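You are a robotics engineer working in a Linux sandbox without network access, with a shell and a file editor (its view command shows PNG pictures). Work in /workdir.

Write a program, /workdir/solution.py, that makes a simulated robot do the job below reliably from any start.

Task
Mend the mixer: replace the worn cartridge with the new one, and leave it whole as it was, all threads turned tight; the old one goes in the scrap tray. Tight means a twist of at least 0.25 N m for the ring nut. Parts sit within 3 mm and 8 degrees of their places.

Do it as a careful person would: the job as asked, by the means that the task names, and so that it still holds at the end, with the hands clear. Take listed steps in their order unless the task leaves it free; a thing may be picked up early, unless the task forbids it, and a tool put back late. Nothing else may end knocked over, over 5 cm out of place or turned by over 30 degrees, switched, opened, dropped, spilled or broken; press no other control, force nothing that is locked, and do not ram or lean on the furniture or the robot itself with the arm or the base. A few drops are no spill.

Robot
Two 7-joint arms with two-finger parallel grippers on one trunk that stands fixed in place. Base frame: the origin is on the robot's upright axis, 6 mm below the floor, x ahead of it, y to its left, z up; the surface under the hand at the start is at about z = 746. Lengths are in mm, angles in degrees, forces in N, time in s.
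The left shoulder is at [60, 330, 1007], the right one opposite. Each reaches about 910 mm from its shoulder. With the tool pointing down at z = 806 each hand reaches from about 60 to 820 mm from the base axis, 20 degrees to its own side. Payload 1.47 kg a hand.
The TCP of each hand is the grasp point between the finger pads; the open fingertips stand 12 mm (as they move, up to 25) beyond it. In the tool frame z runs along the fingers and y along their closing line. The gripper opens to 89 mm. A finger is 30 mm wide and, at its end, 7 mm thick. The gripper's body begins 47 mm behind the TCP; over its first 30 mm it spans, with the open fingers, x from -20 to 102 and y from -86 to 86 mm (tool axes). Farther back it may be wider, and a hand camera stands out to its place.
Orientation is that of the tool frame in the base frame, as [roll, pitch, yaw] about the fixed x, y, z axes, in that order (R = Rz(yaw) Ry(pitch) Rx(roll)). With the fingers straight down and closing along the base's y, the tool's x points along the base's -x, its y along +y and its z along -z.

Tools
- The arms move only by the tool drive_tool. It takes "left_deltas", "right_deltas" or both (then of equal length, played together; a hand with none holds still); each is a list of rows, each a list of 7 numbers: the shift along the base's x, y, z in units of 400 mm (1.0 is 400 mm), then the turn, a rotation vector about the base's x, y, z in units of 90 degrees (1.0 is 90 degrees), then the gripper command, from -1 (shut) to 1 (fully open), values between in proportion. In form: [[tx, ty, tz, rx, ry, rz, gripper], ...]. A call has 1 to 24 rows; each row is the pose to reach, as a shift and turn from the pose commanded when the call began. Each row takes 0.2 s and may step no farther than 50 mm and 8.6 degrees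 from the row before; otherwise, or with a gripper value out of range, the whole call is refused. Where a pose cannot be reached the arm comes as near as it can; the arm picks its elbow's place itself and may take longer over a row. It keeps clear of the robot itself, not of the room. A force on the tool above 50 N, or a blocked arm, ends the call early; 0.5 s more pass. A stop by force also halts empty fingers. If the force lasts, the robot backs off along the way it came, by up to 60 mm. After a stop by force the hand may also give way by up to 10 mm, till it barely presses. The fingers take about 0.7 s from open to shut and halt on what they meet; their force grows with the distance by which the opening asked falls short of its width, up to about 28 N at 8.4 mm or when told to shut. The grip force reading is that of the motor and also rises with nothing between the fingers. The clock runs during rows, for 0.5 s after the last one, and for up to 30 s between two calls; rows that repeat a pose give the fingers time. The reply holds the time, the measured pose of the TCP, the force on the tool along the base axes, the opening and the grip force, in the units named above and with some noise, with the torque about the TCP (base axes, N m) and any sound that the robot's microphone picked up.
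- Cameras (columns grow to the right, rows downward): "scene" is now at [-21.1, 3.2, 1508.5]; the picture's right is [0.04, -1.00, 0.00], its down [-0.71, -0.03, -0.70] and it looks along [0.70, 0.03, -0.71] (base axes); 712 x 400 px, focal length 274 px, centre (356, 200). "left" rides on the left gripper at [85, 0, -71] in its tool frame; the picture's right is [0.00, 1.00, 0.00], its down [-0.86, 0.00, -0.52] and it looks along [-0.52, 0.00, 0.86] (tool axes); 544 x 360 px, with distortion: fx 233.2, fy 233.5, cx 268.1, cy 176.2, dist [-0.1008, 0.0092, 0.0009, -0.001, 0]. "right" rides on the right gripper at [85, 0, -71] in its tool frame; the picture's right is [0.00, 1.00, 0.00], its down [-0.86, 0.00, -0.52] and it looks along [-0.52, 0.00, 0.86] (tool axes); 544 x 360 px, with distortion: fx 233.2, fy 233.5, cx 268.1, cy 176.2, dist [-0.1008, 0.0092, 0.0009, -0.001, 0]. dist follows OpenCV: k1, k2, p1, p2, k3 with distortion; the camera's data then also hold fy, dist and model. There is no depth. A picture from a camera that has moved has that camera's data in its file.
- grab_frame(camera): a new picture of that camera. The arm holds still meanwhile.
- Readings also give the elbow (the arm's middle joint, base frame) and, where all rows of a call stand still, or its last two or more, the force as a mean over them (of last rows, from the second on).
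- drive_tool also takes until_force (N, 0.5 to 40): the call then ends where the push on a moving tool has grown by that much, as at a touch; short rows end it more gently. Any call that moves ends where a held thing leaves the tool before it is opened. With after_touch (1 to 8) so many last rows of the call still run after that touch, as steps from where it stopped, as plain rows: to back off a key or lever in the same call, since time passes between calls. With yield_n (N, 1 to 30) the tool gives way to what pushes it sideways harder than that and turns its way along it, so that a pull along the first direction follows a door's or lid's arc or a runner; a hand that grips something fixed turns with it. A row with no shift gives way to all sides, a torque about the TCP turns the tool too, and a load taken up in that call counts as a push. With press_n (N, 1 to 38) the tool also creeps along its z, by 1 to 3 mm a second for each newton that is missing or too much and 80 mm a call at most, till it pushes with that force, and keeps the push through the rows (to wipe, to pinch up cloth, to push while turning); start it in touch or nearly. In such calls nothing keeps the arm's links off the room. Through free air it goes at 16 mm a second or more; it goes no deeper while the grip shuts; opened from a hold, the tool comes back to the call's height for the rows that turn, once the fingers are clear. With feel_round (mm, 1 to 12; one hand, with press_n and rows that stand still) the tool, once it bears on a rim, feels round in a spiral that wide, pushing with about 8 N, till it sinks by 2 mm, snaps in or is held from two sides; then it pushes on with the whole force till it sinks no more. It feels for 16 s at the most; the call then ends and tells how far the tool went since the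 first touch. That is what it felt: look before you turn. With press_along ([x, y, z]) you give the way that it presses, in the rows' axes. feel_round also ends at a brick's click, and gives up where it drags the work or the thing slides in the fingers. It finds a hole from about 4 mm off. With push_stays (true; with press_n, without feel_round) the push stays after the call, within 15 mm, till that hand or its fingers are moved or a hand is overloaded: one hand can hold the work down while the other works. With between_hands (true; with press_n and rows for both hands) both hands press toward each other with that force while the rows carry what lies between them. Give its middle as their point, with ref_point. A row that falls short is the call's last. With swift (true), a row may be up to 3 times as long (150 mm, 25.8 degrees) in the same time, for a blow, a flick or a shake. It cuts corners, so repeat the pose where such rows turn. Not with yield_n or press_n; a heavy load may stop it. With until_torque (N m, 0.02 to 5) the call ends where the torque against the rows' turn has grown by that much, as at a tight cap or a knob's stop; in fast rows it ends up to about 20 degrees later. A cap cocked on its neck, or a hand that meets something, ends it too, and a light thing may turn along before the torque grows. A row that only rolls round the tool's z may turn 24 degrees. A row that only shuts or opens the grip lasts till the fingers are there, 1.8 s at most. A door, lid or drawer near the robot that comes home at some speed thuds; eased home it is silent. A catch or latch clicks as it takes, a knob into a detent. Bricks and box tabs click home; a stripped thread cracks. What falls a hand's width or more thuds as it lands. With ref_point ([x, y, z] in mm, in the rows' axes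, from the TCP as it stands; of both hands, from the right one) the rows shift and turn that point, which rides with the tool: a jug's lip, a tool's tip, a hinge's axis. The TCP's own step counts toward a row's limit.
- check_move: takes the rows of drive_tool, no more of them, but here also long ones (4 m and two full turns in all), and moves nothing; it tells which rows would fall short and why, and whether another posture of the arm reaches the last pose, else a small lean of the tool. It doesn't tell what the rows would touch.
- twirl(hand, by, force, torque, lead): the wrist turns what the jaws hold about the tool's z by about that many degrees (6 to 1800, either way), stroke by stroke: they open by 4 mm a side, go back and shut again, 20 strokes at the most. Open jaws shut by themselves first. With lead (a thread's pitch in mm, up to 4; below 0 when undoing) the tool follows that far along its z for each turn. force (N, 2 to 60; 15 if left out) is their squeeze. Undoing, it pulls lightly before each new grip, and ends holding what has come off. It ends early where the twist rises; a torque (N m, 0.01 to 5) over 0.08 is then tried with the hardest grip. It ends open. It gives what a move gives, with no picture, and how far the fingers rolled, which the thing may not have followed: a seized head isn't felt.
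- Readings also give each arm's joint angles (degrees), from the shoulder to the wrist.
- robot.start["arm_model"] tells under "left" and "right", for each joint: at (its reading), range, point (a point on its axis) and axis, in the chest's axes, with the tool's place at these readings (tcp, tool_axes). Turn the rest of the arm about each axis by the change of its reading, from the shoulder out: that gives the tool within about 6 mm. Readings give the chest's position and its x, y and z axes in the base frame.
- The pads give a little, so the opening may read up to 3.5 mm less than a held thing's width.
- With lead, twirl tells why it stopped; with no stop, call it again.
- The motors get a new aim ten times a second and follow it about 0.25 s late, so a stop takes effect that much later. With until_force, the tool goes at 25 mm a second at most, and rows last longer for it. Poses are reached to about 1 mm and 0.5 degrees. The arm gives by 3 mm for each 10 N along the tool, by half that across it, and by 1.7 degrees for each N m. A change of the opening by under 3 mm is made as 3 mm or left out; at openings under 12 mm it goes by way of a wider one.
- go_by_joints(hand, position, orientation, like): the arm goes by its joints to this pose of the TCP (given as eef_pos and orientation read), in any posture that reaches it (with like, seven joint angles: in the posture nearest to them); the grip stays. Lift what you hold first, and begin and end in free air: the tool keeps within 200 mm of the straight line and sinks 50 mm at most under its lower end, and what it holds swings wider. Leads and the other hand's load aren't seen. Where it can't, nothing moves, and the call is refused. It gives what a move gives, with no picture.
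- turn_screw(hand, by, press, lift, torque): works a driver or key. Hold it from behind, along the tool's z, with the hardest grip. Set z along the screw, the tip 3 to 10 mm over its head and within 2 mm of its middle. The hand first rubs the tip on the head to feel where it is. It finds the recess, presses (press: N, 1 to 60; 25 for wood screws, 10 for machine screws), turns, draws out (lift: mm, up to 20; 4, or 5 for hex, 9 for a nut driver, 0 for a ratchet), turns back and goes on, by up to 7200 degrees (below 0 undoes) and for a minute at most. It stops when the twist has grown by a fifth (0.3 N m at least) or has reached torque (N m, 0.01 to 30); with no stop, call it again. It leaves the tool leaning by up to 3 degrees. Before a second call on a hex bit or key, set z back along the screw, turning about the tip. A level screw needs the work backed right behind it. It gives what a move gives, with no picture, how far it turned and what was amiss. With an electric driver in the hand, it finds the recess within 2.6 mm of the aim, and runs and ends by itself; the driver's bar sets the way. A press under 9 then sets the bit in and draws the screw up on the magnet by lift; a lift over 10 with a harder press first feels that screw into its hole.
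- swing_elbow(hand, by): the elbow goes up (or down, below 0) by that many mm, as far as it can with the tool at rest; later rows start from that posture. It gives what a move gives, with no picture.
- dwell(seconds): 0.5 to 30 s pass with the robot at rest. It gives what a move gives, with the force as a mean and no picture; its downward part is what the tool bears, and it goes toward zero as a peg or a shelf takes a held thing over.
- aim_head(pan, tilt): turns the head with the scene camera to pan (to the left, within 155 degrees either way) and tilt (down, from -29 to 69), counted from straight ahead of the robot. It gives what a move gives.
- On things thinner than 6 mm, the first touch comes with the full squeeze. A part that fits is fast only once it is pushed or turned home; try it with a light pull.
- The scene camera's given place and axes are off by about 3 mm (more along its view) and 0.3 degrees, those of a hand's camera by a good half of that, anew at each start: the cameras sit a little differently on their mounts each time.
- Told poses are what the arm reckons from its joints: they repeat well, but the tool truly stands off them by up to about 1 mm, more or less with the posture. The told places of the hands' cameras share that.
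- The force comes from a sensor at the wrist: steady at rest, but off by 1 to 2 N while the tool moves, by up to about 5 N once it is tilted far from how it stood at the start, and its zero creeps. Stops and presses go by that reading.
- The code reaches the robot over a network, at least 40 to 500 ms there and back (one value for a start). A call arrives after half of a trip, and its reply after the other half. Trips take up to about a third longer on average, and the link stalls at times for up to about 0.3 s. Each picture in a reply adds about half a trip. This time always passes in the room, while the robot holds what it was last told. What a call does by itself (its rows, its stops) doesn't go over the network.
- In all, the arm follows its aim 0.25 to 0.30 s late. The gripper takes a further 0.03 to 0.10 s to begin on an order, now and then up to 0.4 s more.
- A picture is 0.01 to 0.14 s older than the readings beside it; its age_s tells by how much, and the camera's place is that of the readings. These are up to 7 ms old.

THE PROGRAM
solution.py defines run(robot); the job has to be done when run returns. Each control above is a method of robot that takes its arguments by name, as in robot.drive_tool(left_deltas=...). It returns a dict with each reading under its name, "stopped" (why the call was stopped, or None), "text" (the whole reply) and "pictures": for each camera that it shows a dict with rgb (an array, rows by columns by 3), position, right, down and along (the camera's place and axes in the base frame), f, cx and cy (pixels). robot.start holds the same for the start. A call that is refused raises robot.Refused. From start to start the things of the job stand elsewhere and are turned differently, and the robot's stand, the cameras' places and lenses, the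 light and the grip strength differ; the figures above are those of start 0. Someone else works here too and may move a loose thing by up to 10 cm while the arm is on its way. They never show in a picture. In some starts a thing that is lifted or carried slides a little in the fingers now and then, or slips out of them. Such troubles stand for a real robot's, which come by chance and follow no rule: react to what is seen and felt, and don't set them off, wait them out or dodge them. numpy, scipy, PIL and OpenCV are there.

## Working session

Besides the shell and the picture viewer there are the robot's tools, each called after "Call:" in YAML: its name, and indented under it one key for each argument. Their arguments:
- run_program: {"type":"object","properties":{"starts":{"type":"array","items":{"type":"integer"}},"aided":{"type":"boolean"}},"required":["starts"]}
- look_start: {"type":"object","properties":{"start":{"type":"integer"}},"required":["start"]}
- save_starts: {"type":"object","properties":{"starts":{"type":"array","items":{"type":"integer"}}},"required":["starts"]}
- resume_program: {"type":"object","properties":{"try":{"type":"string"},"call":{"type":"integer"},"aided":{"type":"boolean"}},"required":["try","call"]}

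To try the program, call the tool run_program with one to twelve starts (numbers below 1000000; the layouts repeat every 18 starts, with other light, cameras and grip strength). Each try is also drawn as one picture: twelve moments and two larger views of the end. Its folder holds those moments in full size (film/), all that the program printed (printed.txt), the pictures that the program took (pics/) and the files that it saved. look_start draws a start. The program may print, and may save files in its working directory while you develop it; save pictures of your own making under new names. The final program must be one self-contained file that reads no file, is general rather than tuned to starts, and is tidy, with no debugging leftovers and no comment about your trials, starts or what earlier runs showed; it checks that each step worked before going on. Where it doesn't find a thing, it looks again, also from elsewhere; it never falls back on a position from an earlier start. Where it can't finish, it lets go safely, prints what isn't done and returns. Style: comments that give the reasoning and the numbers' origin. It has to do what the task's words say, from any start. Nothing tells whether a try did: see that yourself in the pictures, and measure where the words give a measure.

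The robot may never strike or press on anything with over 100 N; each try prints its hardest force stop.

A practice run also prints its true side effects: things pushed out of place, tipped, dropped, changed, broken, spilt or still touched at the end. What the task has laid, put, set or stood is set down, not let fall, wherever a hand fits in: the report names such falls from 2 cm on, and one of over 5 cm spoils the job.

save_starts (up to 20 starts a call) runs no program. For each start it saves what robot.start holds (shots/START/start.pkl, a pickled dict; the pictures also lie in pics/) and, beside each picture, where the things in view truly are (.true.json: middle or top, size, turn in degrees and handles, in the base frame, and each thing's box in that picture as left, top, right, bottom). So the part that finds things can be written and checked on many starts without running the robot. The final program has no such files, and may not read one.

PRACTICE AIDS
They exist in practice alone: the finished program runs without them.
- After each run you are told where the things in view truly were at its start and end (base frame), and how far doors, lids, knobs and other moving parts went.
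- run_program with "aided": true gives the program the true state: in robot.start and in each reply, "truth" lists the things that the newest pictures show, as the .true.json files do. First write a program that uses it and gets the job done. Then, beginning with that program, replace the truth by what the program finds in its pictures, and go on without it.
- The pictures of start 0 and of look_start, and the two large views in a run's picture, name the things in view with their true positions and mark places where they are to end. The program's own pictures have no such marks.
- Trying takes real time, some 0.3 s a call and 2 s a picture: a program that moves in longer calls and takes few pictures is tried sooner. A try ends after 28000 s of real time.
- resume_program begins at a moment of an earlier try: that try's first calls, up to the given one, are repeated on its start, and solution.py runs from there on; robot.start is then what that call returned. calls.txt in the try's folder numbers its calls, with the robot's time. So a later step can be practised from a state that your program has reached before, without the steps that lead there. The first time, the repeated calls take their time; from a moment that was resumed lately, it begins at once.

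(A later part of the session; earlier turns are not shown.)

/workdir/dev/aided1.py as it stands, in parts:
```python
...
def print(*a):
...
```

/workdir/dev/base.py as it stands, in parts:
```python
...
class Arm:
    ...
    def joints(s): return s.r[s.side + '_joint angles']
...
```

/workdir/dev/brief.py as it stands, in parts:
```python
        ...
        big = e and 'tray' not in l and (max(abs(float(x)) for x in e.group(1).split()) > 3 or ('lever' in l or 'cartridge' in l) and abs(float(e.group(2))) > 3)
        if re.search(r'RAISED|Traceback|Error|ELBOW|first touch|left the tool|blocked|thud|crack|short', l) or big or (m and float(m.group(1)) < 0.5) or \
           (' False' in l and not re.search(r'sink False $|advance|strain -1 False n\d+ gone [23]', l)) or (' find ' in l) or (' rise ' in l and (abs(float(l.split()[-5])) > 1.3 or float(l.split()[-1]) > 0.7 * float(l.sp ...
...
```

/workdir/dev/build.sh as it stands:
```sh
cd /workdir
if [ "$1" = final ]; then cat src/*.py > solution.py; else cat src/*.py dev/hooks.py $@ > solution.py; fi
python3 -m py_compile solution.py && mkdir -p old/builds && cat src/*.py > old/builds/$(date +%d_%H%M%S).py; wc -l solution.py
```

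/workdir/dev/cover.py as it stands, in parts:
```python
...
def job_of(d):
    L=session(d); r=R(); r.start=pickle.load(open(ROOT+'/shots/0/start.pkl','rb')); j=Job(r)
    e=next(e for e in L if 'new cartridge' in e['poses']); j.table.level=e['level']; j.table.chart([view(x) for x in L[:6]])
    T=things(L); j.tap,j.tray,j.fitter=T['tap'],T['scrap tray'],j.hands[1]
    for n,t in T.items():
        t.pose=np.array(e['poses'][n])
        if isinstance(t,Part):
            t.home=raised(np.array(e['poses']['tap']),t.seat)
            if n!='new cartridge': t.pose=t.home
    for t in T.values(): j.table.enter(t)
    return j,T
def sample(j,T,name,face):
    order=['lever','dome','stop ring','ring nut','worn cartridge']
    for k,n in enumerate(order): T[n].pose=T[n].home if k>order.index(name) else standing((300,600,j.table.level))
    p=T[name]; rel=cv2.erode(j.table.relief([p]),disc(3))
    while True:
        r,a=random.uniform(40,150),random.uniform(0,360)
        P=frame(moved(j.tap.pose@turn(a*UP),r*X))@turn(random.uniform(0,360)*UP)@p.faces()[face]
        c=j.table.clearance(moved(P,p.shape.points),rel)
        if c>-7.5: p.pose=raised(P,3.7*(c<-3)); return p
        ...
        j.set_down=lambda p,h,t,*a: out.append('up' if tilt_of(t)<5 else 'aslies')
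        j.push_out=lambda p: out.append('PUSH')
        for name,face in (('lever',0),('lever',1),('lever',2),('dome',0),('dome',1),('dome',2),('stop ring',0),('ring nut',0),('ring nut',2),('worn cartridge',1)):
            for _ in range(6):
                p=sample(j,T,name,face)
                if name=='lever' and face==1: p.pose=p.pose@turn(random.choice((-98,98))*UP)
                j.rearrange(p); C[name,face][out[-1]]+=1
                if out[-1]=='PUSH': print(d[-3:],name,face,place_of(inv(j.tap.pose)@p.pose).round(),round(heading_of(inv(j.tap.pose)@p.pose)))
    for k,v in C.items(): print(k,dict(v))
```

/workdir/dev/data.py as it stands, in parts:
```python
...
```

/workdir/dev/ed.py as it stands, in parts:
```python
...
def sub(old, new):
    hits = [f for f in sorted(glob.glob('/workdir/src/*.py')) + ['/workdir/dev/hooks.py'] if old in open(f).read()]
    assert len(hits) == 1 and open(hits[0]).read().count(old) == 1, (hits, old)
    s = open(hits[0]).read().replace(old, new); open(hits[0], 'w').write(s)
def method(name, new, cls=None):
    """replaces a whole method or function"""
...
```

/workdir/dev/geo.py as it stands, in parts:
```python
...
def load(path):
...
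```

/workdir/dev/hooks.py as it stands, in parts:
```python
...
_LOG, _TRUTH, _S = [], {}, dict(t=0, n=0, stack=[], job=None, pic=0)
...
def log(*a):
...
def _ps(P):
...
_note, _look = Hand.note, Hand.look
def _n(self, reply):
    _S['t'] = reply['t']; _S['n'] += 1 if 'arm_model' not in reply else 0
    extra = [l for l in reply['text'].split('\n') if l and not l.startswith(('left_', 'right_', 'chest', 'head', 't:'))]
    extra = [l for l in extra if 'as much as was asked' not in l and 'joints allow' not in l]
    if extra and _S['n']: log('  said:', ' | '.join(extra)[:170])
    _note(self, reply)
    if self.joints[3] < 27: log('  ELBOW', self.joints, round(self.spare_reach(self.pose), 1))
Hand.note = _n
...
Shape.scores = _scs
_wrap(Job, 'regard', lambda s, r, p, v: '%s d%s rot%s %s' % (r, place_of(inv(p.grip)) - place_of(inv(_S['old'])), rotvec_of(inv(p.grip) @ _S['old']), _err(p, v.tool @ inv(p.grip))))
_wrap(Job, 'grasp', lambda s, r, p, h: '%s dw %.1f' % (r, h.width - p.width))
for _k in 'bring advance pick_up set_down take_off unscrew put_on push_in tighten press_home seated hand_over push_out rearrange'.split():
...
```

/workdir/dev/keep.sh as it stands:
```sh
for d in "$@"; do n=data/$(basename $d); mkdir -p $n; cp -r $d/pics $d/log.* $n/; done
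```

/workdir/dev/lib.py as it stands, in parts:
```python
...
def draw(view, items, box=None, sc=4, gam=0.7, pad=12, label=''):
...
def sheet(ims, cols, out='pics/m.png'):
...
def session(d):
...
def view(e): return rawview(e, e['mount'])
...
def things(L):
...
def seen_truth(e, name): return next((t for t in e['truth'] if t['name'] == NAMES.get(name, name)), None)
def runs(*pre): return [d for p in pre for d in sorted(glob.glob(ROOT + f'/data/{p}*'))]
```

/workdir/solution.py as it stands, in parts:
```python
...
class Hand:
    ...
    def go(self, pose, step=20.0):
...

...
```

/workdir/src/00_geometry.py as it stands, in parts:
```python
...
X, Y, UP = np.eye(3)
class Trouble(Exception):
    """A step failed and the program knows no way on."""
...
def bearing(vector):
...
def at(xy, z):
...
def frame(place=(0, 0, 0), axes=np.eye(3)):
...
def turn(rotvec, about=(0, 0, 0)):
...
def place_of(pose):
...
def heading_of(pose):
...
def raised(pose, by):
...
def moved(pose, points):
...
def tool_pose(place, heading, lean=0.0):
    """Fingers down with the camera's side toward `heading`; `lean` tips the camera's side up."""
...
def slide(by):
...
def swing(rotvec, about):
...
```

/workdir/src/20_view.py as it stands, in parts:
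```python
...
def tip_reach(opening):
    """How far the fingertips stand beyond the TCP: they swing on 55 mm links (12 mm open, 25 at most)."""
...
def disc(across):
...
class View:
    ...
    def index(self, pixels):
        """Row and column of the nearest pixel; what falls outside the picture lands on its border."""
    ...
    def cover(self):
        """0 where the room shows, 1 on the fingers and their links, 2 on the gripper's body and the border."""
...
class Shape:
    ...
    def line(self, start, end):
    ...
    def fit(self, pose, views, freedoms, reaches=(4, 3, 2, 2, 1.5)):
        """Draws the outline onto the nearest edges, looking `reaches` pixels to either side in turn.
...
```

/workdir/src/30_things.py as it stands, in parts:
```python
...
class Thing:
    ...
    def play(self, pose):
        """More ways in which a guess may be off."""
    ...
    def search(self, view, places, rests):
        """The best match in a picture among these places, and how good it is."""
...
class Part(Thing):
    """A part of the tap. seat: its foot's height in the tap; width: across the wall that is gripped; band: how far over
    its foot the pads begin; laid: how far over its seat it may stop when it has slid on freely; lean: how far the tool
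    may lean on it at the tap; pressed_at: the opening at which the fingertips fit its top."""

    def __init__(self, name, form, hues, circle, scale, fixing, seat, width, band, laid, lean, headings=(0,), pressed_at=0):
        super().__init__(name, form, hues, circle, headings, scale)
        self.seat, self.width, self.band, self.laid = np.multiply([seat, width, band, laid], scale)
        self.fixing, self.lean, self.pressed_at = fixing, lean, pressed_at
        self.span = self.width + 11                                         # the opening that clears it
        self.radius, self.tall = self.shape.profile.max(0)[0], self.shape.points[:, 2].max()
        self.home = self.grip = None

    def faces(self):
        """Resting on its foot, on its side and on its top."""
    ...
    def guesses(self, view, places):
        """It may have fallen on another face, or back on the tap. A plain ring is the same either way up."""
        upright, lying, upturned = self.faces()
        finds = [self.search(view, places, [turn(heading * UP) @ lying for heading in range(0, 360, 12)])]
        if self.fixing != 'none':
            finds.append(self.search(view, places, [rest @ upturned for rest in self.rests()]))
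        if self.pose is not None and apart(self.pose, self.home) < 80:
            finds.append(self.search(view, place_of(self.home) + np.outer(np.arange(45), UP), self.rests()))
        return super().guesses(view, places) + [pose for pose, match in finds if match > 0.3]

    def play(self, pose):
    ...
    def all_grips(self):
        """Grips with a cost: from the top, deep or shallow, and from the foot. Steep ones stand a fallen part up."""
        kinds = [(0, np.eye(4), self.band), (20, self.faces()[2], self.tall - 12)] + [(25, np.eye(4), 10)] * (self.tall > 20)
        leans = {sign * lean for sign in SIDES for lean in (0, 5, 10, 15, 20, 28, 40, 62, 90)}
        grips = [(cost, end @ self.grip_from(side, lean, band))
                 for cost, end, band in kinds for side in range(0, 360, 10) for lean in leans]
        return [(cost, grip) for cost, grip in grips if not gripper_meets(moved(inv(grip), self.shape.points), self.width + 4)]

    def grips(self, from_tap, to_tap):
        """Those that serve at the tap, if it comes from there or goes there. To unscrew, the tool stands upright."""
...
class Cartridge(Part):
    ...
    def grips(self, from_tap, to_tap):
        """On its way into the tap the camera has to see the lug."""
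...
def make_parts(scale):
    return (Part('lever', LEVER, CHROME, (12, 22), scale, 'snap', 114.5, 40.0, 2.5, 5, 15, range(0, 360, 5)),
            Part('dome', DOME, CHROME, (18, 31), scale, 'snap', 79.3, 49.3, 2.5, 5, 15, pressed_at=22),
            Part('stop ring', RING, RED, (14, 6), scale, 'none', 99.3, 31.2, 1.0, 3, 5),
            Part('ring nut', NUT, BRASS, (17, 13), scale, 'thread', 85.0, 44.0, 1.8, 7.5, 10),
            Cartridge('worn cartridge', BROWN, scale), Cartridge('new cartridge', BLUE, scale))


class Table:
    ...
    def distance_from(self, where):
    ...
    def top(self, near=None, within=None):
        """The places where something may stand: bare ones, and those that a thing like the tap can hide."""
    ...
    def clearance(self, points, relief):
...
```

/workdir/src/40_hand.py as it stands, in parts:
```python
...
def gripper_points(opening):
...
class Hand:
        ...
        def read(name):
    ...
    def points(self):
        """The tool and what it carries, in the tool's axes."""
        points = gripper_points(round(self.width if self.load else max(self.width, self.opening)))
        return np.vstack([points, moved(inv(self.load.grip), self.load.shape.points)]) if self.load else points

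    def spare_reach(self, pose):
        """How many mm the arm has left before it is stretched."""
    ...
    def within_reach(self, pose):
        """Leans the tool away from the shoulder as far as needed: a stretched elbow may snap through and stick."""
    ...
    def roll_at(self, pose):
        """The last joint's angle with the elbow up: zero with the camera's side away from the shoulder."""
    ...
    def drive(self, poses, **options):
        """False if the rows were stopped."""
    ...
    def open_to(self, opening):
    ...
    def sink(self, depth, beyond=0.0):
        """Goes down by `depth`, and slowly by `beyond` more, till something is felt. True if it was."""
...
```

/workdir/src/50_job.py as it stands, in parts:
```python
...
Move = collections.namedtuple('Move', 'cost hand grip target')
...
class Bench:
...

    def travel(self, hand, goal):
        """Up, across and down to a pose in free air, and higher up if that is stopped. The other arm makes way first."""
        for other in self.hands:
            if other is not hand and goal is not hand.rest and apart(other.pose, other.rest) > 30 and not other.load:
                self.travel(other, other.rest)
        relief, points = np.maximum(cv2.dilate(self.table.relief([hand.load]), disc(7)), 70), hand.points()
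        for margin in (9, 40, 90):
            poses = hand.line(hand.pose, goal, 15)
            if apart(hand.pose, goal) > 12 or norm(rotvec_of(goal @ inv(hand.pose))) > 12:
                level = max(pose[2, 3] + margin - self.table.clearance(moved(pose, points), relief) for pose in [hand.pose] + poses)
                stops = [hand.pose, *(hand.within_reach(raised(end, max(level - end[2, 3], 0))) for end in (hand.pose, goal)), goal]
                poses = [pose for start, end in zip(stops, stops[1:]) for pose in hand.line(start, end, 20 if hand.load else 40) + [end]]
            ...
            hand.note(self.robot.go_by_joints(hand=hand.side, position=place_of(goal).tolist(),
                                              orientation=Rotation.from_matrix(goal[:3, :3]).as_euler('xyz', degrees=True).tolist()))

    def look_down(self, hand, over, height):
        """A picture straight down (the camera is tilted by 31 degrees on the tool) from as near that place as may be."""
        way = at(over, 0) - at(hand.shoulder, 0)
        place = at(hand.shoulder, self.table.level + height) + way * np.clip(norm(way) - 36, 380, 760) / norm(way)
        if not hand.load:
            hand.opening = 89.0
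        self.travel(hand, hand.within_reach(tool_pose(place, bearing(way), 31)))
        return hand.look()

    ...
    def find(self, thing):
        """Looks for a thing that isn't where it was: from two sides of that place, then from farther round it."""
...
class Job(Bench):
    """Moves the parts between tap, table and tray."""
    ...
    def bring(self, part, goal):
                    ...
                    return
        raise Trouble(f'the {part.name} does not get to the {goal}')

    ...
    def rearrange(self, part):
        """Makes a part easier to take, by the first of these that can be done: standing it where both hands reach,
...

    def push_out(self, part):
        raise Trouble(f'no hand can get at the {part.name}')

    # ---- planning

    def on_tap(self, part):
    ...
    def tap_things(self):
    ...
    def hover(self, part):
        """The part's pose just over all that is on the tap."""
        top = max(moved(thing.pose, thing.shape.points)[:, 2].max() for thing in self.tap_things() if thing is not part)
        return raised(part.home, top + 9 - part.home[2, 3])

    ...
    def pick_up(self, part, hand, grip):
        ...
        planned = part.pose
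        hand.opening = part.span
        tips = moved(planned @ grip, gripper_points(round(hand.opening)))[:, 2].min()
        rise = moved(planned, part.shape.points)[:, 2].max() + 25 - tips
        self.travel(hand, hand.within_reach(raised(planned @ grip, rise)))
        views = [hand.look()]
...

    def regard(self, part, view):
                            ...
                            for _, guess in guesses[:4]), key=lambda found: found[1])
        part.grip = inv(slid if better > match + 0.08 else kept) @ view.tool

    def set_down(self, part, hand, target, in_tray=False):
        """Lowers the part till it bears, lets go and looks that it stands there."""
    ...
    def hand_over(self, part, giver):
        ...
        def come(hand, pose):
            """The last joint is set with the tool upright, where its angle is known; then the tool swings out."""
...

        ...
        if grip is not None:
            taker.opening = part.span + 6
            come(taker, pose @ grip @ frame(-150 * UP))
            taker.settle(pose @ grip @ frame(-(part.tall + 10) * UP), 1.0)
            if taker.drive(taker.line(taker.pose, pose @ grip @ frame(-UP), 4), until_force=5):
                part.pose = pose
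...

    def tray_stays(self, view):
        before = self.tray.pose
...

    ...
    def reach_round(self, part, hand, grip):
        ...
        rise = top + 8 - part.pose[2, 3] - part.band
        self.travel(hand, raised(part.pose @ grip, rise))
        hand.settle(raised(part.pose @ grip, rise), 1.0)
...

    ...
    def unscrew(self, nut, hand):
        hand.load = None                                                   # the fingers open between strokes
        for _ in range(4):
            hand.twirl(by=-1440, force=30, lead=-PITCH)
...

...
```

```bash
cd /workdir && python3 - <<'E'
import sys; sys.path.insert(0,'/workdir/dev')
from ed import *
sub('''        kinds = [(0, np.eye(4), self.band), (20, self.faces()[2], self.tall - 12)] + [(25, np.eye(4), 10)] * (self.tall > 20)
''','''        kinds = [(0, np.eye(4), self.band), (20, self.faces()[2], self.tall - 12)]
        if self.tall > 20:
            kinds.append((25, np.eye(4), 10))
''')
sub('''        finds = [self.search(view, places, [turn(heading * UP) @ lying for heading in range(0, 360, 12)])]
''','''        finds = [self.search(view, places, [turn(heading * UP) @ lying @ turn(roll * UP)
                                            for heading in range(0, 360, 9) for roll in self.rolls])]
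''')
sub('''pressed_at: the opening at which the fingertips fit its top."""''','''pressed_at: the opening at which the fingertips fit its top; rolls: how it may lie."""''')
sub("lean, headings=(0,), pressed_at=0):","lean,\n                 headings=(0,), pressed_at=0, rolls=(0,)):")
sub("self.fixing, self.lean, self.pressed_at = fixing, lean, pressed_at","self.fixing, self.lean, self.pressed_at, self.rolls = fixing, lean, pressed_at, rolls")
sub("range(0, 360, 5)),","range(0, 360, 5), rolls=(-98, 98)),")
E
time (OMP_NUM_THREADS=1 python3 dev/cover.py 0 > /tmp/a.txt 2>&1 &  OMP_NUM_THREADS=1 python3 dev/cover.py 1 > /tmp/b.txt 2>&1; wait); tail -n 60 /tmp/a.txt /tmp/b.txt
```

```text
==> /tmp/a.txt <==
147 lever 0 [-68.  -5.   4.] -36
147 lever 1 [ 89. -55.  21.] -104
147 lever 1 [-90. -13.  24.] 111
147 lever 1 [ 28. -40.  21.] -16
147 lever 1 [106.  47.  21.] 58
147 lever 1 [79. 41. 21.] 23
147 lever 2 [-49. -16.  31.] 72
147 dome 1 [-67.  88.  26.] -117
147 dome 1 [-30. -51.  30.] 166
147 dome 2 [-63. -25.  39.] -177
147 stop ring 0 [-70.  49.   4.] 71
147 ring nut 2 [-54.  -7.  19.] 52
147 worn cartridge 1 [ -6. 118.  17.] -40
147 worn cartridge 1 [12. 90. 17.] -10
147 worn cartridge 1 [-63. -12.  21.] 63
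150 lever 1 [36. 49. 20.] 147
150 lever 1 [-72. -41.  24.] 37
150 lever 2 [-49. -16.  31.] -55
150 dome 0 [56. 48.  4.] -26
150 dome 1 [ 50. 122.  25.] -139
150 dome 1 [-65.  34.  25.] -163
150 dome 2 [-66. -25.  38.] 68
150 stop ring 0 [-67. -11.   4.] 30
150 stop ring 0 [67. 50.  4.] -89
150 ring nut 2 [-86.  79.  15.] 33
150 worn cartridge 1 [72. 49. 20.] -28
150 worn cartridge 1 [-15.  74.  20.] 159
150 worn cartridge 1 [-71. -32.  17.] 74
152 lever 0 [ 74. -40.   0.] -19
152 lever 1 [-109.   65.   20.] -122
152 lever 1 [ 35. -38.  23.] -116
152 lever 1 [-7. 96. 20.] 171
152 dome 1 [-109.   69.   24.] -179
152 ring nut 0 [-123.  -13.    0.] -44
152 ring nut 2 [-78.  54.  14.] -28
152 worn cartridge 1 [ 12. -92.  16.] -27
154 lever 0 [19. 47.  0.] -16
154 lever 1 [ -39. -106.   21.] -149
154 lever 1 [13. 36. 21.] -45
154 lever 1 [31. 31. 21.] -37
154 stop ring 0 [-49.  45.   4.] 155
154 stop ring 0 [-1. 48.  0.] -76
154 ring nut 0 [-35.  39.   4.] -123
154 ring nut 2 [-40. -41.  19.] 174
154 ring nut 2 [-32.  86.  19.] -27
154 worn cartridge 1 [-1. 93. 17.] -118
('lever', 0) {'up': 21, 'PUSH': 3}
('lever', 1) {'PUSH': 13, 'pass': 8, 'aslies': 3}
('lever', 2) {'PUSH': 2, 'pass': 19, 'aslies': 3}
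('dome', 0) {'up': 23, 'PUSH': 1}
('dome', 1) {'pass': 7, 'up': 12, 'PUSH': 5}
('dome', 2) {'pass': 22, 'PUSH': 2}
('stop ring', 0) {'up': 19, 'PUSH': 5}
('ring nut', 0) {'up': 22, 'PUSH': 2}
('ring nut', 2) {'pass': 19, 'PUSH': 5}
('worn cartridge', 1) {'aslies': 8, 'PUSH': 8, 'up': 8}

==> /tmp/b.txt <==
148 lever 0 [ 92. -37.   0.] -40
148 lever 0 [-26.  46.   4.] 82
148 lever 1 [102.  20.  20.] 0
148 lever 1 [42. 77. 24.] 110
148 lever 1 [-83. 107.  20.] 60
148 dome 1 [38. 61. 29.] 131
148 dome 1 [88. 39. 25.] -163
148 dome 1 [-32.  61.  29.] 5
148 stop ring 0 [-55.  18.   4.] 68
148 stop ring 0 [ 32. -48.   0.] -21
148 stop ring 0 [77. 33.  0.] -63
148 ring nut 0 [-39. -33.   4.] 113
148 ring nut 2 [35. 48. 18.] -127
148 ring nut 2 [-60. -18.  18.] 83
148 worn cartridge 1 [-79.  -1.  16.] -88
148 worn cartridge 1 [-65. -31.  20.] -114
148 worn cartridge 1 [ -96. -147.   20.] -96
151 lever 1 [-4. 49. 24.] 124
151 lever 1 [ 93. 114.  20.] 7
151 lever 1 [ 77. -40.  20.] -103
151 dome 1 [-58.  -6.  29.] -85
151 ring nut 0 [-79.  25.   0.] -90
151 ring nut 2 [-92. -39.  15.] -91
151 ring nut 2 [-58.  20.  18.] -64
151 worn cartridge 1 [22. 97. 20.] 46
151 worn cartridge 1 [-39.  62.  20.] 69
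151 worn cartridge 1 [-86.  13.  17.] 73
151 worn cartridge 1 [-91. -36.  20.] 167
151 worn cartridge 1 [-61. -12.  20.] 146
153 lever 0 [ 66. -51.   4.] -4
153 lever 0 [ 21. -50.   4.] 11
153 lever 1 [ 19. -39.  21.] 147
153 lever 1 [-36.  75.  21.] -169
153 worn cartridge 1 [113. -55.  17.] -31
153 worn cartridge 1 [140.  29.  17.] -8
153 worn cartridge 1 [-52. -44.  17.] -177
155 lever 0 [117.  43.   0.] -30
155 lever 1 [-73.  50.  25.] -53
155 dome 0 [-51. -30.   4.] -2
155 dome 0 [-61.  36.   4.] 28
155 stop ring 0 [-68.  96.   0.] 6
155 stop ring 0 [ 23. -44.   0.] -111
155 stop ring 0 [-79. -70.   0.] 85
155 ring nut 2 [-61.  -4.  19.] 1
155 ring nut 2 [-39.  48.  19.] 129
155 worn cartridge 1 [-47.   2.  21.] 43
('lever', 0) {'up': 19, 'PUSH': 5}
('lever', 1) {'aslies': 3, 'PUSH': 9, 'pass': 12}
('lever', 2) {'pass': 24}
('dome', 0) {'up': 22, 'PUSH': 2}
('dome', 1) {'up': 13, 'PUSH': 4, 'aslies': 1, 'pass': 6}
('dome', 2) {'pass': 24}
('stop ring', 0) {'PUSH': 6, 'up': 18}
('ring nut', 0) {'up': 22, 'PUSH': 2}
('ring nut', 2) {'pass': 18, 'PUSH': 6}
('worn cartridge', 1) {'up': 8, 'PUSH': 12, 'aslies': 4}
real	7m2.221s
user	13m37.821s
sys	0m3.948s
```

```bash
cd /workdir && python3 - <<'E'
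import sys; sys.path.insert(0,'/workdir/dev')
from ed import *
method('plan','''
    def reliefs(self, part, at_tap=False):
        """What is in the way of a hand that takes the part, and the same with 12 mm to spare."""
        relief = self.table.relief([part] + (self.tap_things() if at_tap else []))
        return relief, cv2.dilate(relief, disc(9))

    def effort(self, hand, tool, opening, reliefs, rise=60):
        """How awkward a pose is, counted in degrees of lean; infinite if the hand can't take it and rise from it."""
        lean = math.degrees(math.atan2(tool[2, 0], -tool[2, 2]))
        if abs(tool[2, 1]) > 0.35 or not -42 < lean < 66:
            return math.inf
        roll, spare = abs(hand.roll_at(tool)), min(hand.spare_reach(tool), hand.spare_reach(raised(tool, rise)))
        if roll > 165 or spare < 6:
            return math.inf
        points = moved(tool, gripper_points(round(opening)))
        near, wide = (self.table.clearance(points, relief) for relief in reliefs)
        return abs(lean) + 0.08 * roll + max(30 - spare, 0) + 30 * (wide < -3) if near > -3 else math.inf

    def plan(self, part, targets, to_tap=False, grips=None):
        """The hand, grip and target that are easiest at both ends; None if there are none."""
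        holder = self.holder(part)
        from_tap = self.on_tap(part) and not holder
        hands = [self.fitter] if from_tap or to_tap else self.hands
        start, end = ((part.span, self.reliefs(part, at_tap), self.hover(part)[2, 3] - part.home[2, 3] if at_tap else 60)
                      for at_tap in (from_tap, to_tap))
        if holder:
            starts = [(0, holder, part.grip)] * (holder in hands)
        else:
            starts = [(cost + self.effort(hand, part.pose @ grip, *start) + 15 * (hand is not self.fitter), hand, grip)
                      for cost, grip in (part.grips(from_tap, to_tap) if grips is None else grips) for hand in hands]
        best = Move(math.inf, None, None, None)
        for first, hand, grip in sorted(starts, key=lambda option: option[0]):
            for cost, target in targets:
                if first + cost < best.cost:
                    move = Move(first + cost + self.effort(hand, target @ grip, *end), hand, grip, target)
                    best = move if move.cost < best.cost else best
        return best if best.hand else None
''')
sub('''    def push_out(self, part):
        raise Trouble(f'no hand can get at the {part.name}')

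''','')
sub('''    def tray_stays(self, view):''','''    def pushes(self, part):
        """Pushes by the shut fingertips that leave the part with more room: cost, hand, the tool's start and end."""
        reliefs = self.reliefs(part)
        room = self.table.distance_from(reliefs[0] > 12)
        points, middle = moved(part.pose, part.shape.points), moved(part.pose, part.tall / 2 * UP)
        for course in range(0, 360, 15):
            way, across = turn(course * UP)[:3, :2].T
            if min(self.table.clearance(points + gone * way, reliefs[0]) for gone in (15, 30, 45)) < -5.5:
                continue
            back = (points[np.abs((points - middle) @ across) < 18] @ way).min()
            gain = room[self.table.index(points + 45 * way)].mean() - 12 * way[0]
            for side, lean in itertools.product(range(0, 360, 30), (0, 15, -15, 28, -28, 45, 60)):
                tool = tool_pose(middle, course + side, lean) @ frame(-tip_reach(0) * UP)
                fingers = moved(tool, gripper_points(0))
                low = fingers[:, 2].min()
                front = (fingers[fingers[:, 2] < low + np.ptp(points[:, 2])] @ way).max()
                start = frame((back - 5 - front) * way + (points[:, 2].min() + 3.5 - low) * UP) @ tool
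                stops = [frame(gone * way) @ start for gone in (0, 25, 50)]
                for hand in self.hands:
                    effort = max(self.effort(hand, stop, 0, reliefs) for stop in stops)
                    yield effort + 0.3 * abs(side % 180 - 90) - 2 * gain, hand, start, stops[-1]

    def push_out(self, part):
        cost, hand, start, end = min(self.pushes(part), key=lambda push: push[0], default=[math.inf] * 4)
        if cost == math.inf:
            raise Trouble(f'no hand can get at the {part.name}')
        hand.opening = 0.0
        self.travel(hand, raised(start, 60))
        if not hand.sink(60):
            hand.drive(hand.line(hand.pose, end, 3), until_force=8)
        hand.go(frame(place_of(hand.pose) + 0.1 * (place_of(start) - place_of(end)), start[:3, :3]))
        hand.go(raised(hand.pose, 60))
        self.find(part)

    def tray_stays(self, view):''')
# the fingers open only once the hand is up
sub('''        if not hand.load:
            hand.opening = 89.0
        self.travel(hand, hand.within_reach(tool_pose(place, bearing(way), 31)))
''','''        self.travel(hand, hand.within_reach(tool_pose(place, bearing(way), 31)), None if hand.load else 89)
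''')
sub('''        hand.opening = 0.0
        self.travel(hand, raised(start, 60))''','''        self.travel(hand, raised(start, 60), 0)''')
sub('''        hand.opening = part.span
        tips = moved(planned @ grip, gripper_points(round(hand.opening)))[:, 2].min()''','''        tips = moved(planned @ grip, gripper_points(round(part.span)))[:, 2].min()''')
sub("hand.within_reach(raised(planned @ grip, rise)))","hand.within_reach(raised(planned @ grip, rise)), part.span)")
sub('''        hand.opening = part.span
        top = max(''','''        top = max(''')
sub("self.travel(hand, raised(part.pose @ grip, rise))","self.travel(hand, raised(part.pose @ grip, rise), part.span)")
sub('''    def travel(self, hand, goal):
        """Up, across and down to a pose in free air, and higher up if that is stopped. The other arm makes way first."""''','''    def travel(self, hand, goal, opening=None):
        """Up, across and down to a pose in free air, and higher up if that is stopped. The other arm makes way first.
        The fingers change their opening only there, since they may start beside something."""''')
sub('''as_euler('xyz', degrees=True).tolist()))
''','''as_euler('xyz', degrees=True).tolist()))
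        if opening is not None and abs(hand.width - opening) > 1:
            hand.open_to(opening)
''')
sub("points = gripper_points(round(self.width if self.load else max(self.width, self.opening)))","points = gripper_points(round(self.width))")
sub('''            taker.opening = part.span + 6
            come(taker, pose @ grip @ frame(-150 * UP))
''','''            come(taker, pose @ grip @ frame(-150 * UP))
            taker.open_to(part.span + 6)
''')
s=open('/workdir/dev/cover.py').read()
s=s.replace("""        j.push_out=lambda p: out.append('PUSH')""","""        def push(p):
            c,h,a,b=min(j.pushes(p),key=lambda x:x[0],default=[math.inf]*4)
            if c==math.inf: out.append('FAIL')
            else: out.append('push'); p.pose=frame(0.9*(place_of(b)-place_of(a)))@p.pose
        j.push_out=push""")
s=s.replace("""                j.rearrange(p); C[name,face][out[-1]]+=1
                if out[-1]=='PUSH':""","""                out.clear()
                while len(out)<4 and (not out or out[-1]=='push'): j.rearrange(p)
                C[name,face]['+'.join(out)]+=1
                if out[-1] in('FAIL','push'):""").replace("range(6):","range(4):").replace("random.uniform(0,360)\n","random.uniform(-130,130)\n")
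open('/workdir/dev/cover.py','w').write(s)
E
time (OMP_NUM_THREADS=1 python3 dev/cover.py 0 > /tmp/a.txt 2>&1 &  OMP_NUM_THREADS=1 python3 dev/cover.py 1 > /tmp/b.txt 2>&1; wait); tail -n 40 /tmp/a.txt /tmp/b.txt
```

```text
==> /tmp/a.txt <==
147 lever 1 [35. 66. 24.] -128
147 worn cartridge 1 [75. 32. 17.] -17
147 worn cartridge 1 [61. 53. 21.] 14
147 worn cartridge 1 [231.   5.  21.] -8
150 lever 1 [53. 26. 24.] -18
150 dome 1 [-12.  49.  25.] -9
150 dome 1 [33. 66. 29.] 142
150 stop ring 0 [-34.  45.   0.] 174
152 lever 2 [-30. 117.  26.] 87
152 ring nut 2 [-27. 132.  14.] 92
152 worn cartridge 1 [12. 54. 16.] 13
154 lever 1 [-23.  50.  25.] -32
154 lever 1 [-13.  51.  21.] 75
154 stop ring 0 [25. 44.  0.] -85
('lever', 0) {'up': 15, 'push+up': 1}
('lever', 1) {'push+push+pass': 2, 'FAIL': 4, 'pass': 7, 'push+pass': 2, 'aslies': 1}
('lever', 2) {'aslies': 2, 'pass': 13, 'FAIL': 1}
('dome', 0) {'up': 16}
('dome', 1) {'pass': 7, 'up': 6, 'FAIL': 2, 'push+up': 1}
('dome', 2) {'pass': 16}
('stop ring', 0) {'up': 13, 'push+up': 1, 'FAIL': 2}
('ring nut', 0) {'up': 16}
('ring nut', 2) {'pass': 15, 'FAIL': 1}
('worn cartridge', 1) {'FAIL': 3, 'push+push+push+push': 1, 'aslies': 2, 'push+aslies': 3, 'up': 5, 'push+push+up': 1, 'push+push+aslies': 1}

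==> /tmp/b.txt <==
148 lever 1 [-39.  49.  20.] 42
148 lever 1 [-30. 119.  20.] -97
148 dome 1 [-45. -32.  29.] -4
148 worn cartridge 1 [-19.  92.  16.] 114
148 worn cartridge 1 [189. -73.  20.] -41
148 worn cartridge 1 [-12. 106.  16.] 124
151 dome 1 [ 56. -49.  29.] 13
151 worn cartridge 1 [-7. 81. 17.] 135
153 lever 1 [155.  51.  25.] 78
153 worn cartridge 1 [-5. 57. 17.] 150
155 worn cartridge 1 [110.  35.  17.] -46
155 worn cartridge 1 [164.  48.  17.] 1
('lever', 0) {'up': 16}
('lever', 1) {'pass': 8, 'FAIL': 2, 'aslies': 3, 'push+push+push+aslies': 1, 'push+push+push+push': 1, 'push+pass': 1}
('lever', 2) {'aslies': 2, 'pass': 14}
('dome', 0) {'up': 16}
('dome', 1) {'aslies': 1, 'up': 7, 'push+push+push+push': 2, 'pass': 5, 'push+pass': 1}
('dome', 2) {'pass': 16}
('stop ring', 0) {'up': 15, 'push+up': 1}
('ring nut', 0) {'up': 16}
('ring nut', 2) {'pass': 16}
('worn cartridge', 1) {'FAIL': 4, 'push+aslies': 1, 'push+push+push+push': 2, 'push+FAIL': 1, 'aslies': 6, 'up': 2}
real	5m25.803s
user	10m13.521s
sys	0m4.493s
```

```bash
cd /workdir && python3 - <<'E'
import sys; sys.path.insert(0,'/workdir/dev')
from ed import *
sub('''            if min(self.table.clearance(points + gone * way, reliefs[0]) for gone in (15, 30, 45)) < -5.5:
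''','''            now, *later = (self.table.clearance(points + gone * way, reliefs[0]) for gone in (0, 15, 30, 45))
            if min(later) < min(now, -4) - 1.5:
''')
sub('''        part.grip = inv(slid if better > match + 0.08 else kept) @ view.tool
''','''        part.grip = inv(slid if better > match + 0.08 else kept) @ view.tool
        return max(match, better)
''')
sub("lambda s, r, p, v: '%s d%s rot%s %s'","lambda s, r, p, v: 'm%.2f d%s rot%s %s'")
sub("lambda s, r, p, h: '%s dw %.1f' % (r, h.width - p.width)","lambda s, r, p, h: '%s dw %.1f F %s' % (r, h.width - p.width, _S['gf'])")
sub("    _note(self, reply)\n","    _S['gf'] = reply[self.side + '_gripper_force']\n    _note(self, reply)\n")
sub("if self.joints[3] < 27:","if self.joints[3] < 30:")
E
cat > dev/drops.py <<'E'

# ================= forced drops (dev only)
import random
random.seed(int(time.time()))
_put_on = Job.put_on
def _po(self, part, hand):
    kinds = DROPS.get(part.name)
    if not kinds: return _put_on(self, part, hand)
    kind = kinds.pop(0); hover = hand.within_reach(self.hover(part) @ part.grip)
    if kind == 'v':      # violent: turned over above its parking place
        P = tool_pose(at(np.minimum(place_of(hand.pose), 560), self.table.level + 100), bearing(place_of(hand.pose) - hand.shoulder))
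        self.travel(hand, P); poses = hand.line(P, tool_pose(place_of(P) - 25 * UP, heading_of(P), random.uniform(75, 95)), 20)
    else:
        got = []; d = hand.drive; hand.drive = lambda p, **k: got.extend(p) or True; j = hand.joints; keep = hand.pose
        gb = self.robot; self.robot = type('R', (), dict(go_by_joints=lambda *a, **k: 1 / 0))()
        try: self.travel(hand, hover)
        except ZeroDivisionError: pass
        del hand.drive; self.robot = gb
        poses = got[:len(got) if kind == 'h' else random.randint(6, len(got))]
    hand.drive(poses[:-2]); hand.opening = part.width + 8
    try: hand.drive(poses[-2:] + [poses[-1] @ turn(random.uniform(-7, 7) * Y * (kind != 'h'))])
    except Lost: pass
    part.pose, hand.load = hand.pose @ inv(part.grip), None
    hand.open_to(part.width + 12); log('DROPPED', kind, part.name, _ps(part.pose)); _S['drop'] = 1
    raise Lost
Job.put_on = _po
_bring = Job.bring
def _b(self, part, goal):
    order = ['lever', 'dome', 'stop ring', 'ring nut', 'worn cartridge', 'new cartridge']
    if order.index(part.name) > max(order.index(n) for n in DROPS): return
    while True:
        _S['drop'] = 0
        try: return _bring(self, part, goal)
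        except Trouble as t:
            if not (_S['drop'] and 'does not get' in str(t)): raise
Job.bring = _b
E
echo "DROPS = {'lever': list('vnvnv')}" > dev/cfg.py; sh dev/build.sh dev/drops.py dev/cfg.py
sed -i "s/RAISED|Traceback/DROPPED|hand_over|push_out|RAISED T|RAISED R|Traceback/; s/|left the tool|blocked|thud|/|blocked|/; s/big or (m and float(m.group(1)) < 0.5)/big and ' spot ' not in l or (m and 0 < float(m.group(1)) < 0.45)/" dev/brief.py
```

```text
1416 solution.py
```

Call:
run_program:
  starts: [156,157]
  aided: true

```text
start 156: the program ran to its end; ended at 171 s after 51 calls; force stops 0; side effects: none; picture: runs/029_start156/film.png
truly, at the start (base frame, mm): new cartridge middle [745.0, -64.0, 779.0], turned 55.0 degrees; dome cover middle [678.0, 74.0, 844.0], turned -90.0 degrees; tap lever middle [648.0, 74.0, 877.0], turned -90.0 degrees; scrap top [665.0, -234.0, 747.0], turned -169.0 degrees
truly, at the end (base frame, mm): new cartridge middle [745.0, -64.0, 779.0], turned 55.0 degrees; hot stop ring middle [678.0, 74.0, 850.0], turned -90.0 degrees; dome cover middle [678.0, 74.0, 844.0], turned -90.0 degrees; tap lever middle [484.0, 439.0, 758.0], turned -180.0 degrees; worn cartridge middle [677.0, 74.0, 841.0], turned -90.0 degrees; scrap top [665.0, -234.0, 747.0], turned -169.0 degrees
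Stopped: no hand can get at the lever. Not done: lever to the tap.

start 157: the program ran to its end; ended at 360 s after 161 calls; force stops 1, the hardest at 68 N; side effects: none; picture: runs/029_start157/film.png
truly, at the start (base frame, mm): new cartridge middle [793.0, 91.0, 777.0], turned 104.0 degrees; dome cover middle [706.0, 196.0, 841.0], turned -86.0 degrees; tap lever middle [676.0, 194.0, 875.0], turned -86.0 degrees; scrap top [624.0, 29.0, 745.0], turned 108.0 degrees; scrap tray middle [624.0, 29.0, 754.0], turned 108.0 degrees
truly, at the end (base frame, mm): new cartridge middle [793.0, 91.0, 777.0], turned 104.0 degrees; dome cover middle [706.0, 196.0, 841.0], turned -86.0 degrees; tap lever middle [556.0, 45.0, 758.0], turned -110.0 degrees; scrap top [641.0, 7.0, 745.0], turned 117.0 degrees
Stopped: row 1 steps farther than a row can; nothing moved. Not done: lever to the tap.
```

```bash
cd /workdir && python3 dev/brief.py 029
```

```text
== 029_start156 Stopped: no hand can get at the lever. Not done: lever to the tap.  171 c 51 p12  END cpu 71
 113 c 43 p10 spot lever False m0.62 [673.5 156.8 890.1] h179.9 t0.1 ERR [ 160.3 -282.1 146.6] yaw 89.9 truetilt 0 (24s cpu)
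 143 c 47 p12 find lever None m0.52 [857.9 218.4 772.4] h27.7 t180.0 ERR [ 399.8 -207. -0.1] yaw -62.3 truetilt 0 (44s cpu)
 143 c 47 p12 push_out lever RAISED Trouble('no hand can get at the lever')
 143 c 47 p12 rearrange lever RAISED Trouble('no hand can get at the lever')
 143 c 47 p12 advance lever RAISED Trouble('no hand can get at the lever')
 143 c 47 p12 bring lever RAISED Trouble('no hand can get at the lever')
== 029_start157 Stopped: row 1 steps farther than a row can; nothing moved. Not done: lever to the tap.  360 c160 p30  END cpu 77
 135 c 54 p12 said: the left forearm leant on something, up to 45 N | hardest press of base, trunk or arm so far: 45 N | stops so far: 1 | stopped in row 11 (left ha
 136 c 55 p12 said: the left forearm leant on something, up to 51 N | hardest press of base, trunk or arm so far: 45 N | stops so far: 2 | stopped in row 1 (left han
 137 c 56 p12 DROPPED v lever [583.7 355.4 818.3] h-139.6 t79.3
 138 c 57 p12 said: the left forearm leant on something, up to 40 N | hardest press of base, trunk or arm so far: 45 N | stops so far: 3 | stopped in row 1 (left han
 147 c 62 p14 find lever None m0.75 [617.1 378.6 741.4] h-156.9 t0.0 ERR [1.2 0.1 0.9] yaw -0.9 truetilt 0 (7s cpu)
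 176 c 74 p16 DROPPED n lever [704.8 195.3 885.1] h-176.6 t3.1
 184 c 79 p18 find lever None m0.69 [609.1 306.3 769. ] h-12.1 t180.0 ERR [ 1.7 -0.9 1.5] yaw 179.9 truetilt 177 (23s cpu)
 213 c 82 p19 check lever True m0.51 [608.6 309.2 769. ] h-14.9 t180.0 ERR [0.9 0.6 1.5] yaw 177.1 truetilt 177 
 216 c 85 p20 check lever True m0.40 [609.1 310.1 769. ] h-16.3 t180.0 ERR [1.2 0.9 1.5] yaw 175.7 truetilt 177 
 234 c 95 p21 regard lever m0.43 d[-1.3 -0.1 -0.9] rot[-0.1 7.6 0.9] ERR [ 0.1 1.7 -0. ] yaw 84.5 truetilt 88 
 260 c106 p21 hand_over lever None 
 305 c129 p25 DROPPED v lever [516.5 99.9 810.9] h-134.6 t79.4
 313 c134 p27 find lever None m0.71 [517.6 123.6 741.4] h-130.8 t0.0 ERR [0.5 0.5 0.9] yaw -0.8 truetilt 0 (8s cpu)
 323 c135 p27 said: left hand out of reach, approached as far as the arm can: row 9 (row 9: joint 6, 7 at its end (1 is at the shoulder); short by 4.0 mm and 1.0 deg
 333 c143 p28 said: left hand out of reach, approached as far as the arm can: row 1 (row 1: joint 6, 7 at its end (1 is at the shoulder); short by 5.0 mm and 1.0 deg
 337 c146 p29 said: left hand out of reach, approached as far as the arm can: row 1 (row 1: joint 7 at its end (1 is at the shoulder); short by 4.0 mm and 1.0 degree
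 339 c148 p29 said: left hand out of reach, approached as far as the arm can: row 1 (row 1: joint 6, 7 at its end (1 is at the shoulder); short by 3.0 mm and 1.0 deg
 341 c150 p29 said: left hand out of reach, approached as far as the arm can: row 1 (row 1: joint 6, 7 at its end (1 is at the shoulder); short by 4.0 mm and 1.0 deg
 344 c152 p29 said: left hand out of reach, approached as far as the arm can: row 5 (row 5: joint 6, 7 at its end (1 is at the shoulder); short by 10.0 mm and 0.0 de
 344 c152 p29 advance lever RAISED Refused('row 1 steps farther than a row can; nothing moved')
 344 c152 p29 bring lever RAISED Refused('row 1 steps farther than a row can; nothing moved')
 351 c156 p30 regard lever m0.10 d[ 1.3 0. -13.3] rot[ -1.5 10.4 -18.6] ERR [-92.1 55.4 25. ] yaw 42.4 truetilt 90 
 354 c158 p30 set_down lever False 
```

```bash
cd /workdir && grep -E "plan" runs/029_start157/log.txt | cut -c1-150 | sed 's/  */ /g' | tail -8; python3 - <<'E'
import pickle
s=pickle.load(open('/workdir/shots/0/start.pkl','rb'))
print(s['arm_model']['left'])
E
cat > dev/t12.py <<'E'
from lib import *
ims=[]
for a in sys.argv[2:]:
    d,ks=a.split(':'); L=session(runs(d)[0])
    for k in map(int,ks.split(',')):
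        e=L[k]; T=things(L)[sys.argv[1]]; t=seen_truth(e,sys.argv[1]); v=view(e); best=(None,-1)
        mid=(T.shape.points.min(0)+T.shape.points.max(0))/2
        F=T.faces()[round(t['tilt']/90)]
        for h in range(0,360,90):
            for roll in (T.rolls if 45<t['tilt']<135 else (0,)):
                P=frame(t['centre'],(turn((t['yaw']+h)*UP)@F@turn(roll*UP))[:3,:3])@frame(-mid)
                best=max(best,T.shape.fit(P,[v],[slide(X),slide(Y),swing(UP,place_of(P))]+T.play(P)[1:]),key=lambda f:f[1])
        ims+=[draw(v,[(T.shape,best[0])],sc=3.8,label=f'{d[-3:]} {k} {best[1]:.2f} {T.fit(best[0],[v])[1]:.2f}',pad=4)]; print(k,t,best[0][2])
sheet(ims,4)
E
python3 dev/t12.py lever 029_start156:9,10,11 029_start157:17,18,19,20,21
```

```text
 184 c 79 p18 plan lever None 
 184 c 79 p18 plan lever None 
 184 c 79 p18 plan lever left cost 28 side -60 lean 180 -> [609.1 306.3 769. ] h-12.1 t180.0 
 260 c106 p21 plan lever None 
 260 c106 p21 plan lever right cost 13 side -150 lean -0 -> [493. 111. 741.4] h-176.6 t0.0 
 276 c114 p23 plan lever left cost 1 side 150 lean 0 -> [706.5 195.8 860.4] h-176.6 t0.0 
 313 c134 p27 plan lever left cost 5 side 150 lean 0 -> [706.5 195.8 860.4] h-176.6 t0.0 
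 346 c154 p29 plan lever left cost 12 side 150 lean 0 -> [493. 111. 741.4] h-176.6 t0.0 
{'at': [62.15, -37.56, -23.94, 120.55, -14.38, 94.45, -138.31], 'range': [[-175.0, 175.0], [-116.0, 118.0], [-175.0, 175.0], [-3.0, 181.0], [-175.0, 175.0], [-95.0, 178.0], [-175.0, 175.0]], 'point': [[60.0, 330.0, 0.0], [60.0, 330.0, 0.0], [-23.4, 487.9, 232.3], [13.2, 464.2, 261.5], [276.9, 255.6, 362.7], [276.9, 255.6, 362.7], [333.7, 205.2, 265.6]], 'axis': [[0.0, 0.0, -1.0], [0.8842, 0.4671, 0.0], [0.2847, -0.5389, -0.7928], [0.6578, 0.7114, -0.2474], [-0.7452, 0.6624, -0.0768], [0.6643, 0.7475, 0.0003], [0.0003, -0.0007, 1.0]], 'slides': [False, False, False, False, False, False, False], 'tcp': [333.6, 205.3, 115.8], 'tool_axes': [[-1.0, -0.001, 0.0003], [-0.001, 1.0, 0.0007], [-0.0003, 0.0007, -1.0]]}Traceback (most recent call last):
  File "/workdir/dev/t12.py", line 13, in <module>
    ims+=[draw(v,[(T.shape,best[0])],sc=3.8,label=f'{d[-3:]} {k} {best[1]:.2f} {T.fit(best[0],[v])[1]:.2f}',pad=4)]; print(k,t,best[0][2])
          ~~~~^^^^^^^^^^^^^^^^^^^^^^^^^^^^^^^^^^^^^^^^^^^^^^^^^^^^^^^^^^^^^^^^^^^^^^^^^^^^^^^^^^^^^^^^^^^^^^^^^^^^
  File "/workdir/dev/lib.py", line 22, in draw
    A = np.vstack(P); c = (A.min(0) + A.max(0)) / 2; h = (A.max(0) - A.min(0)).max() / 2 + pad
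                           ~~~~~^^^
    return umr_minimum(a, axis, None, out, keepdims, initial, where)
ValueError: zero-size array to reduction operation minimum which has no identity
```

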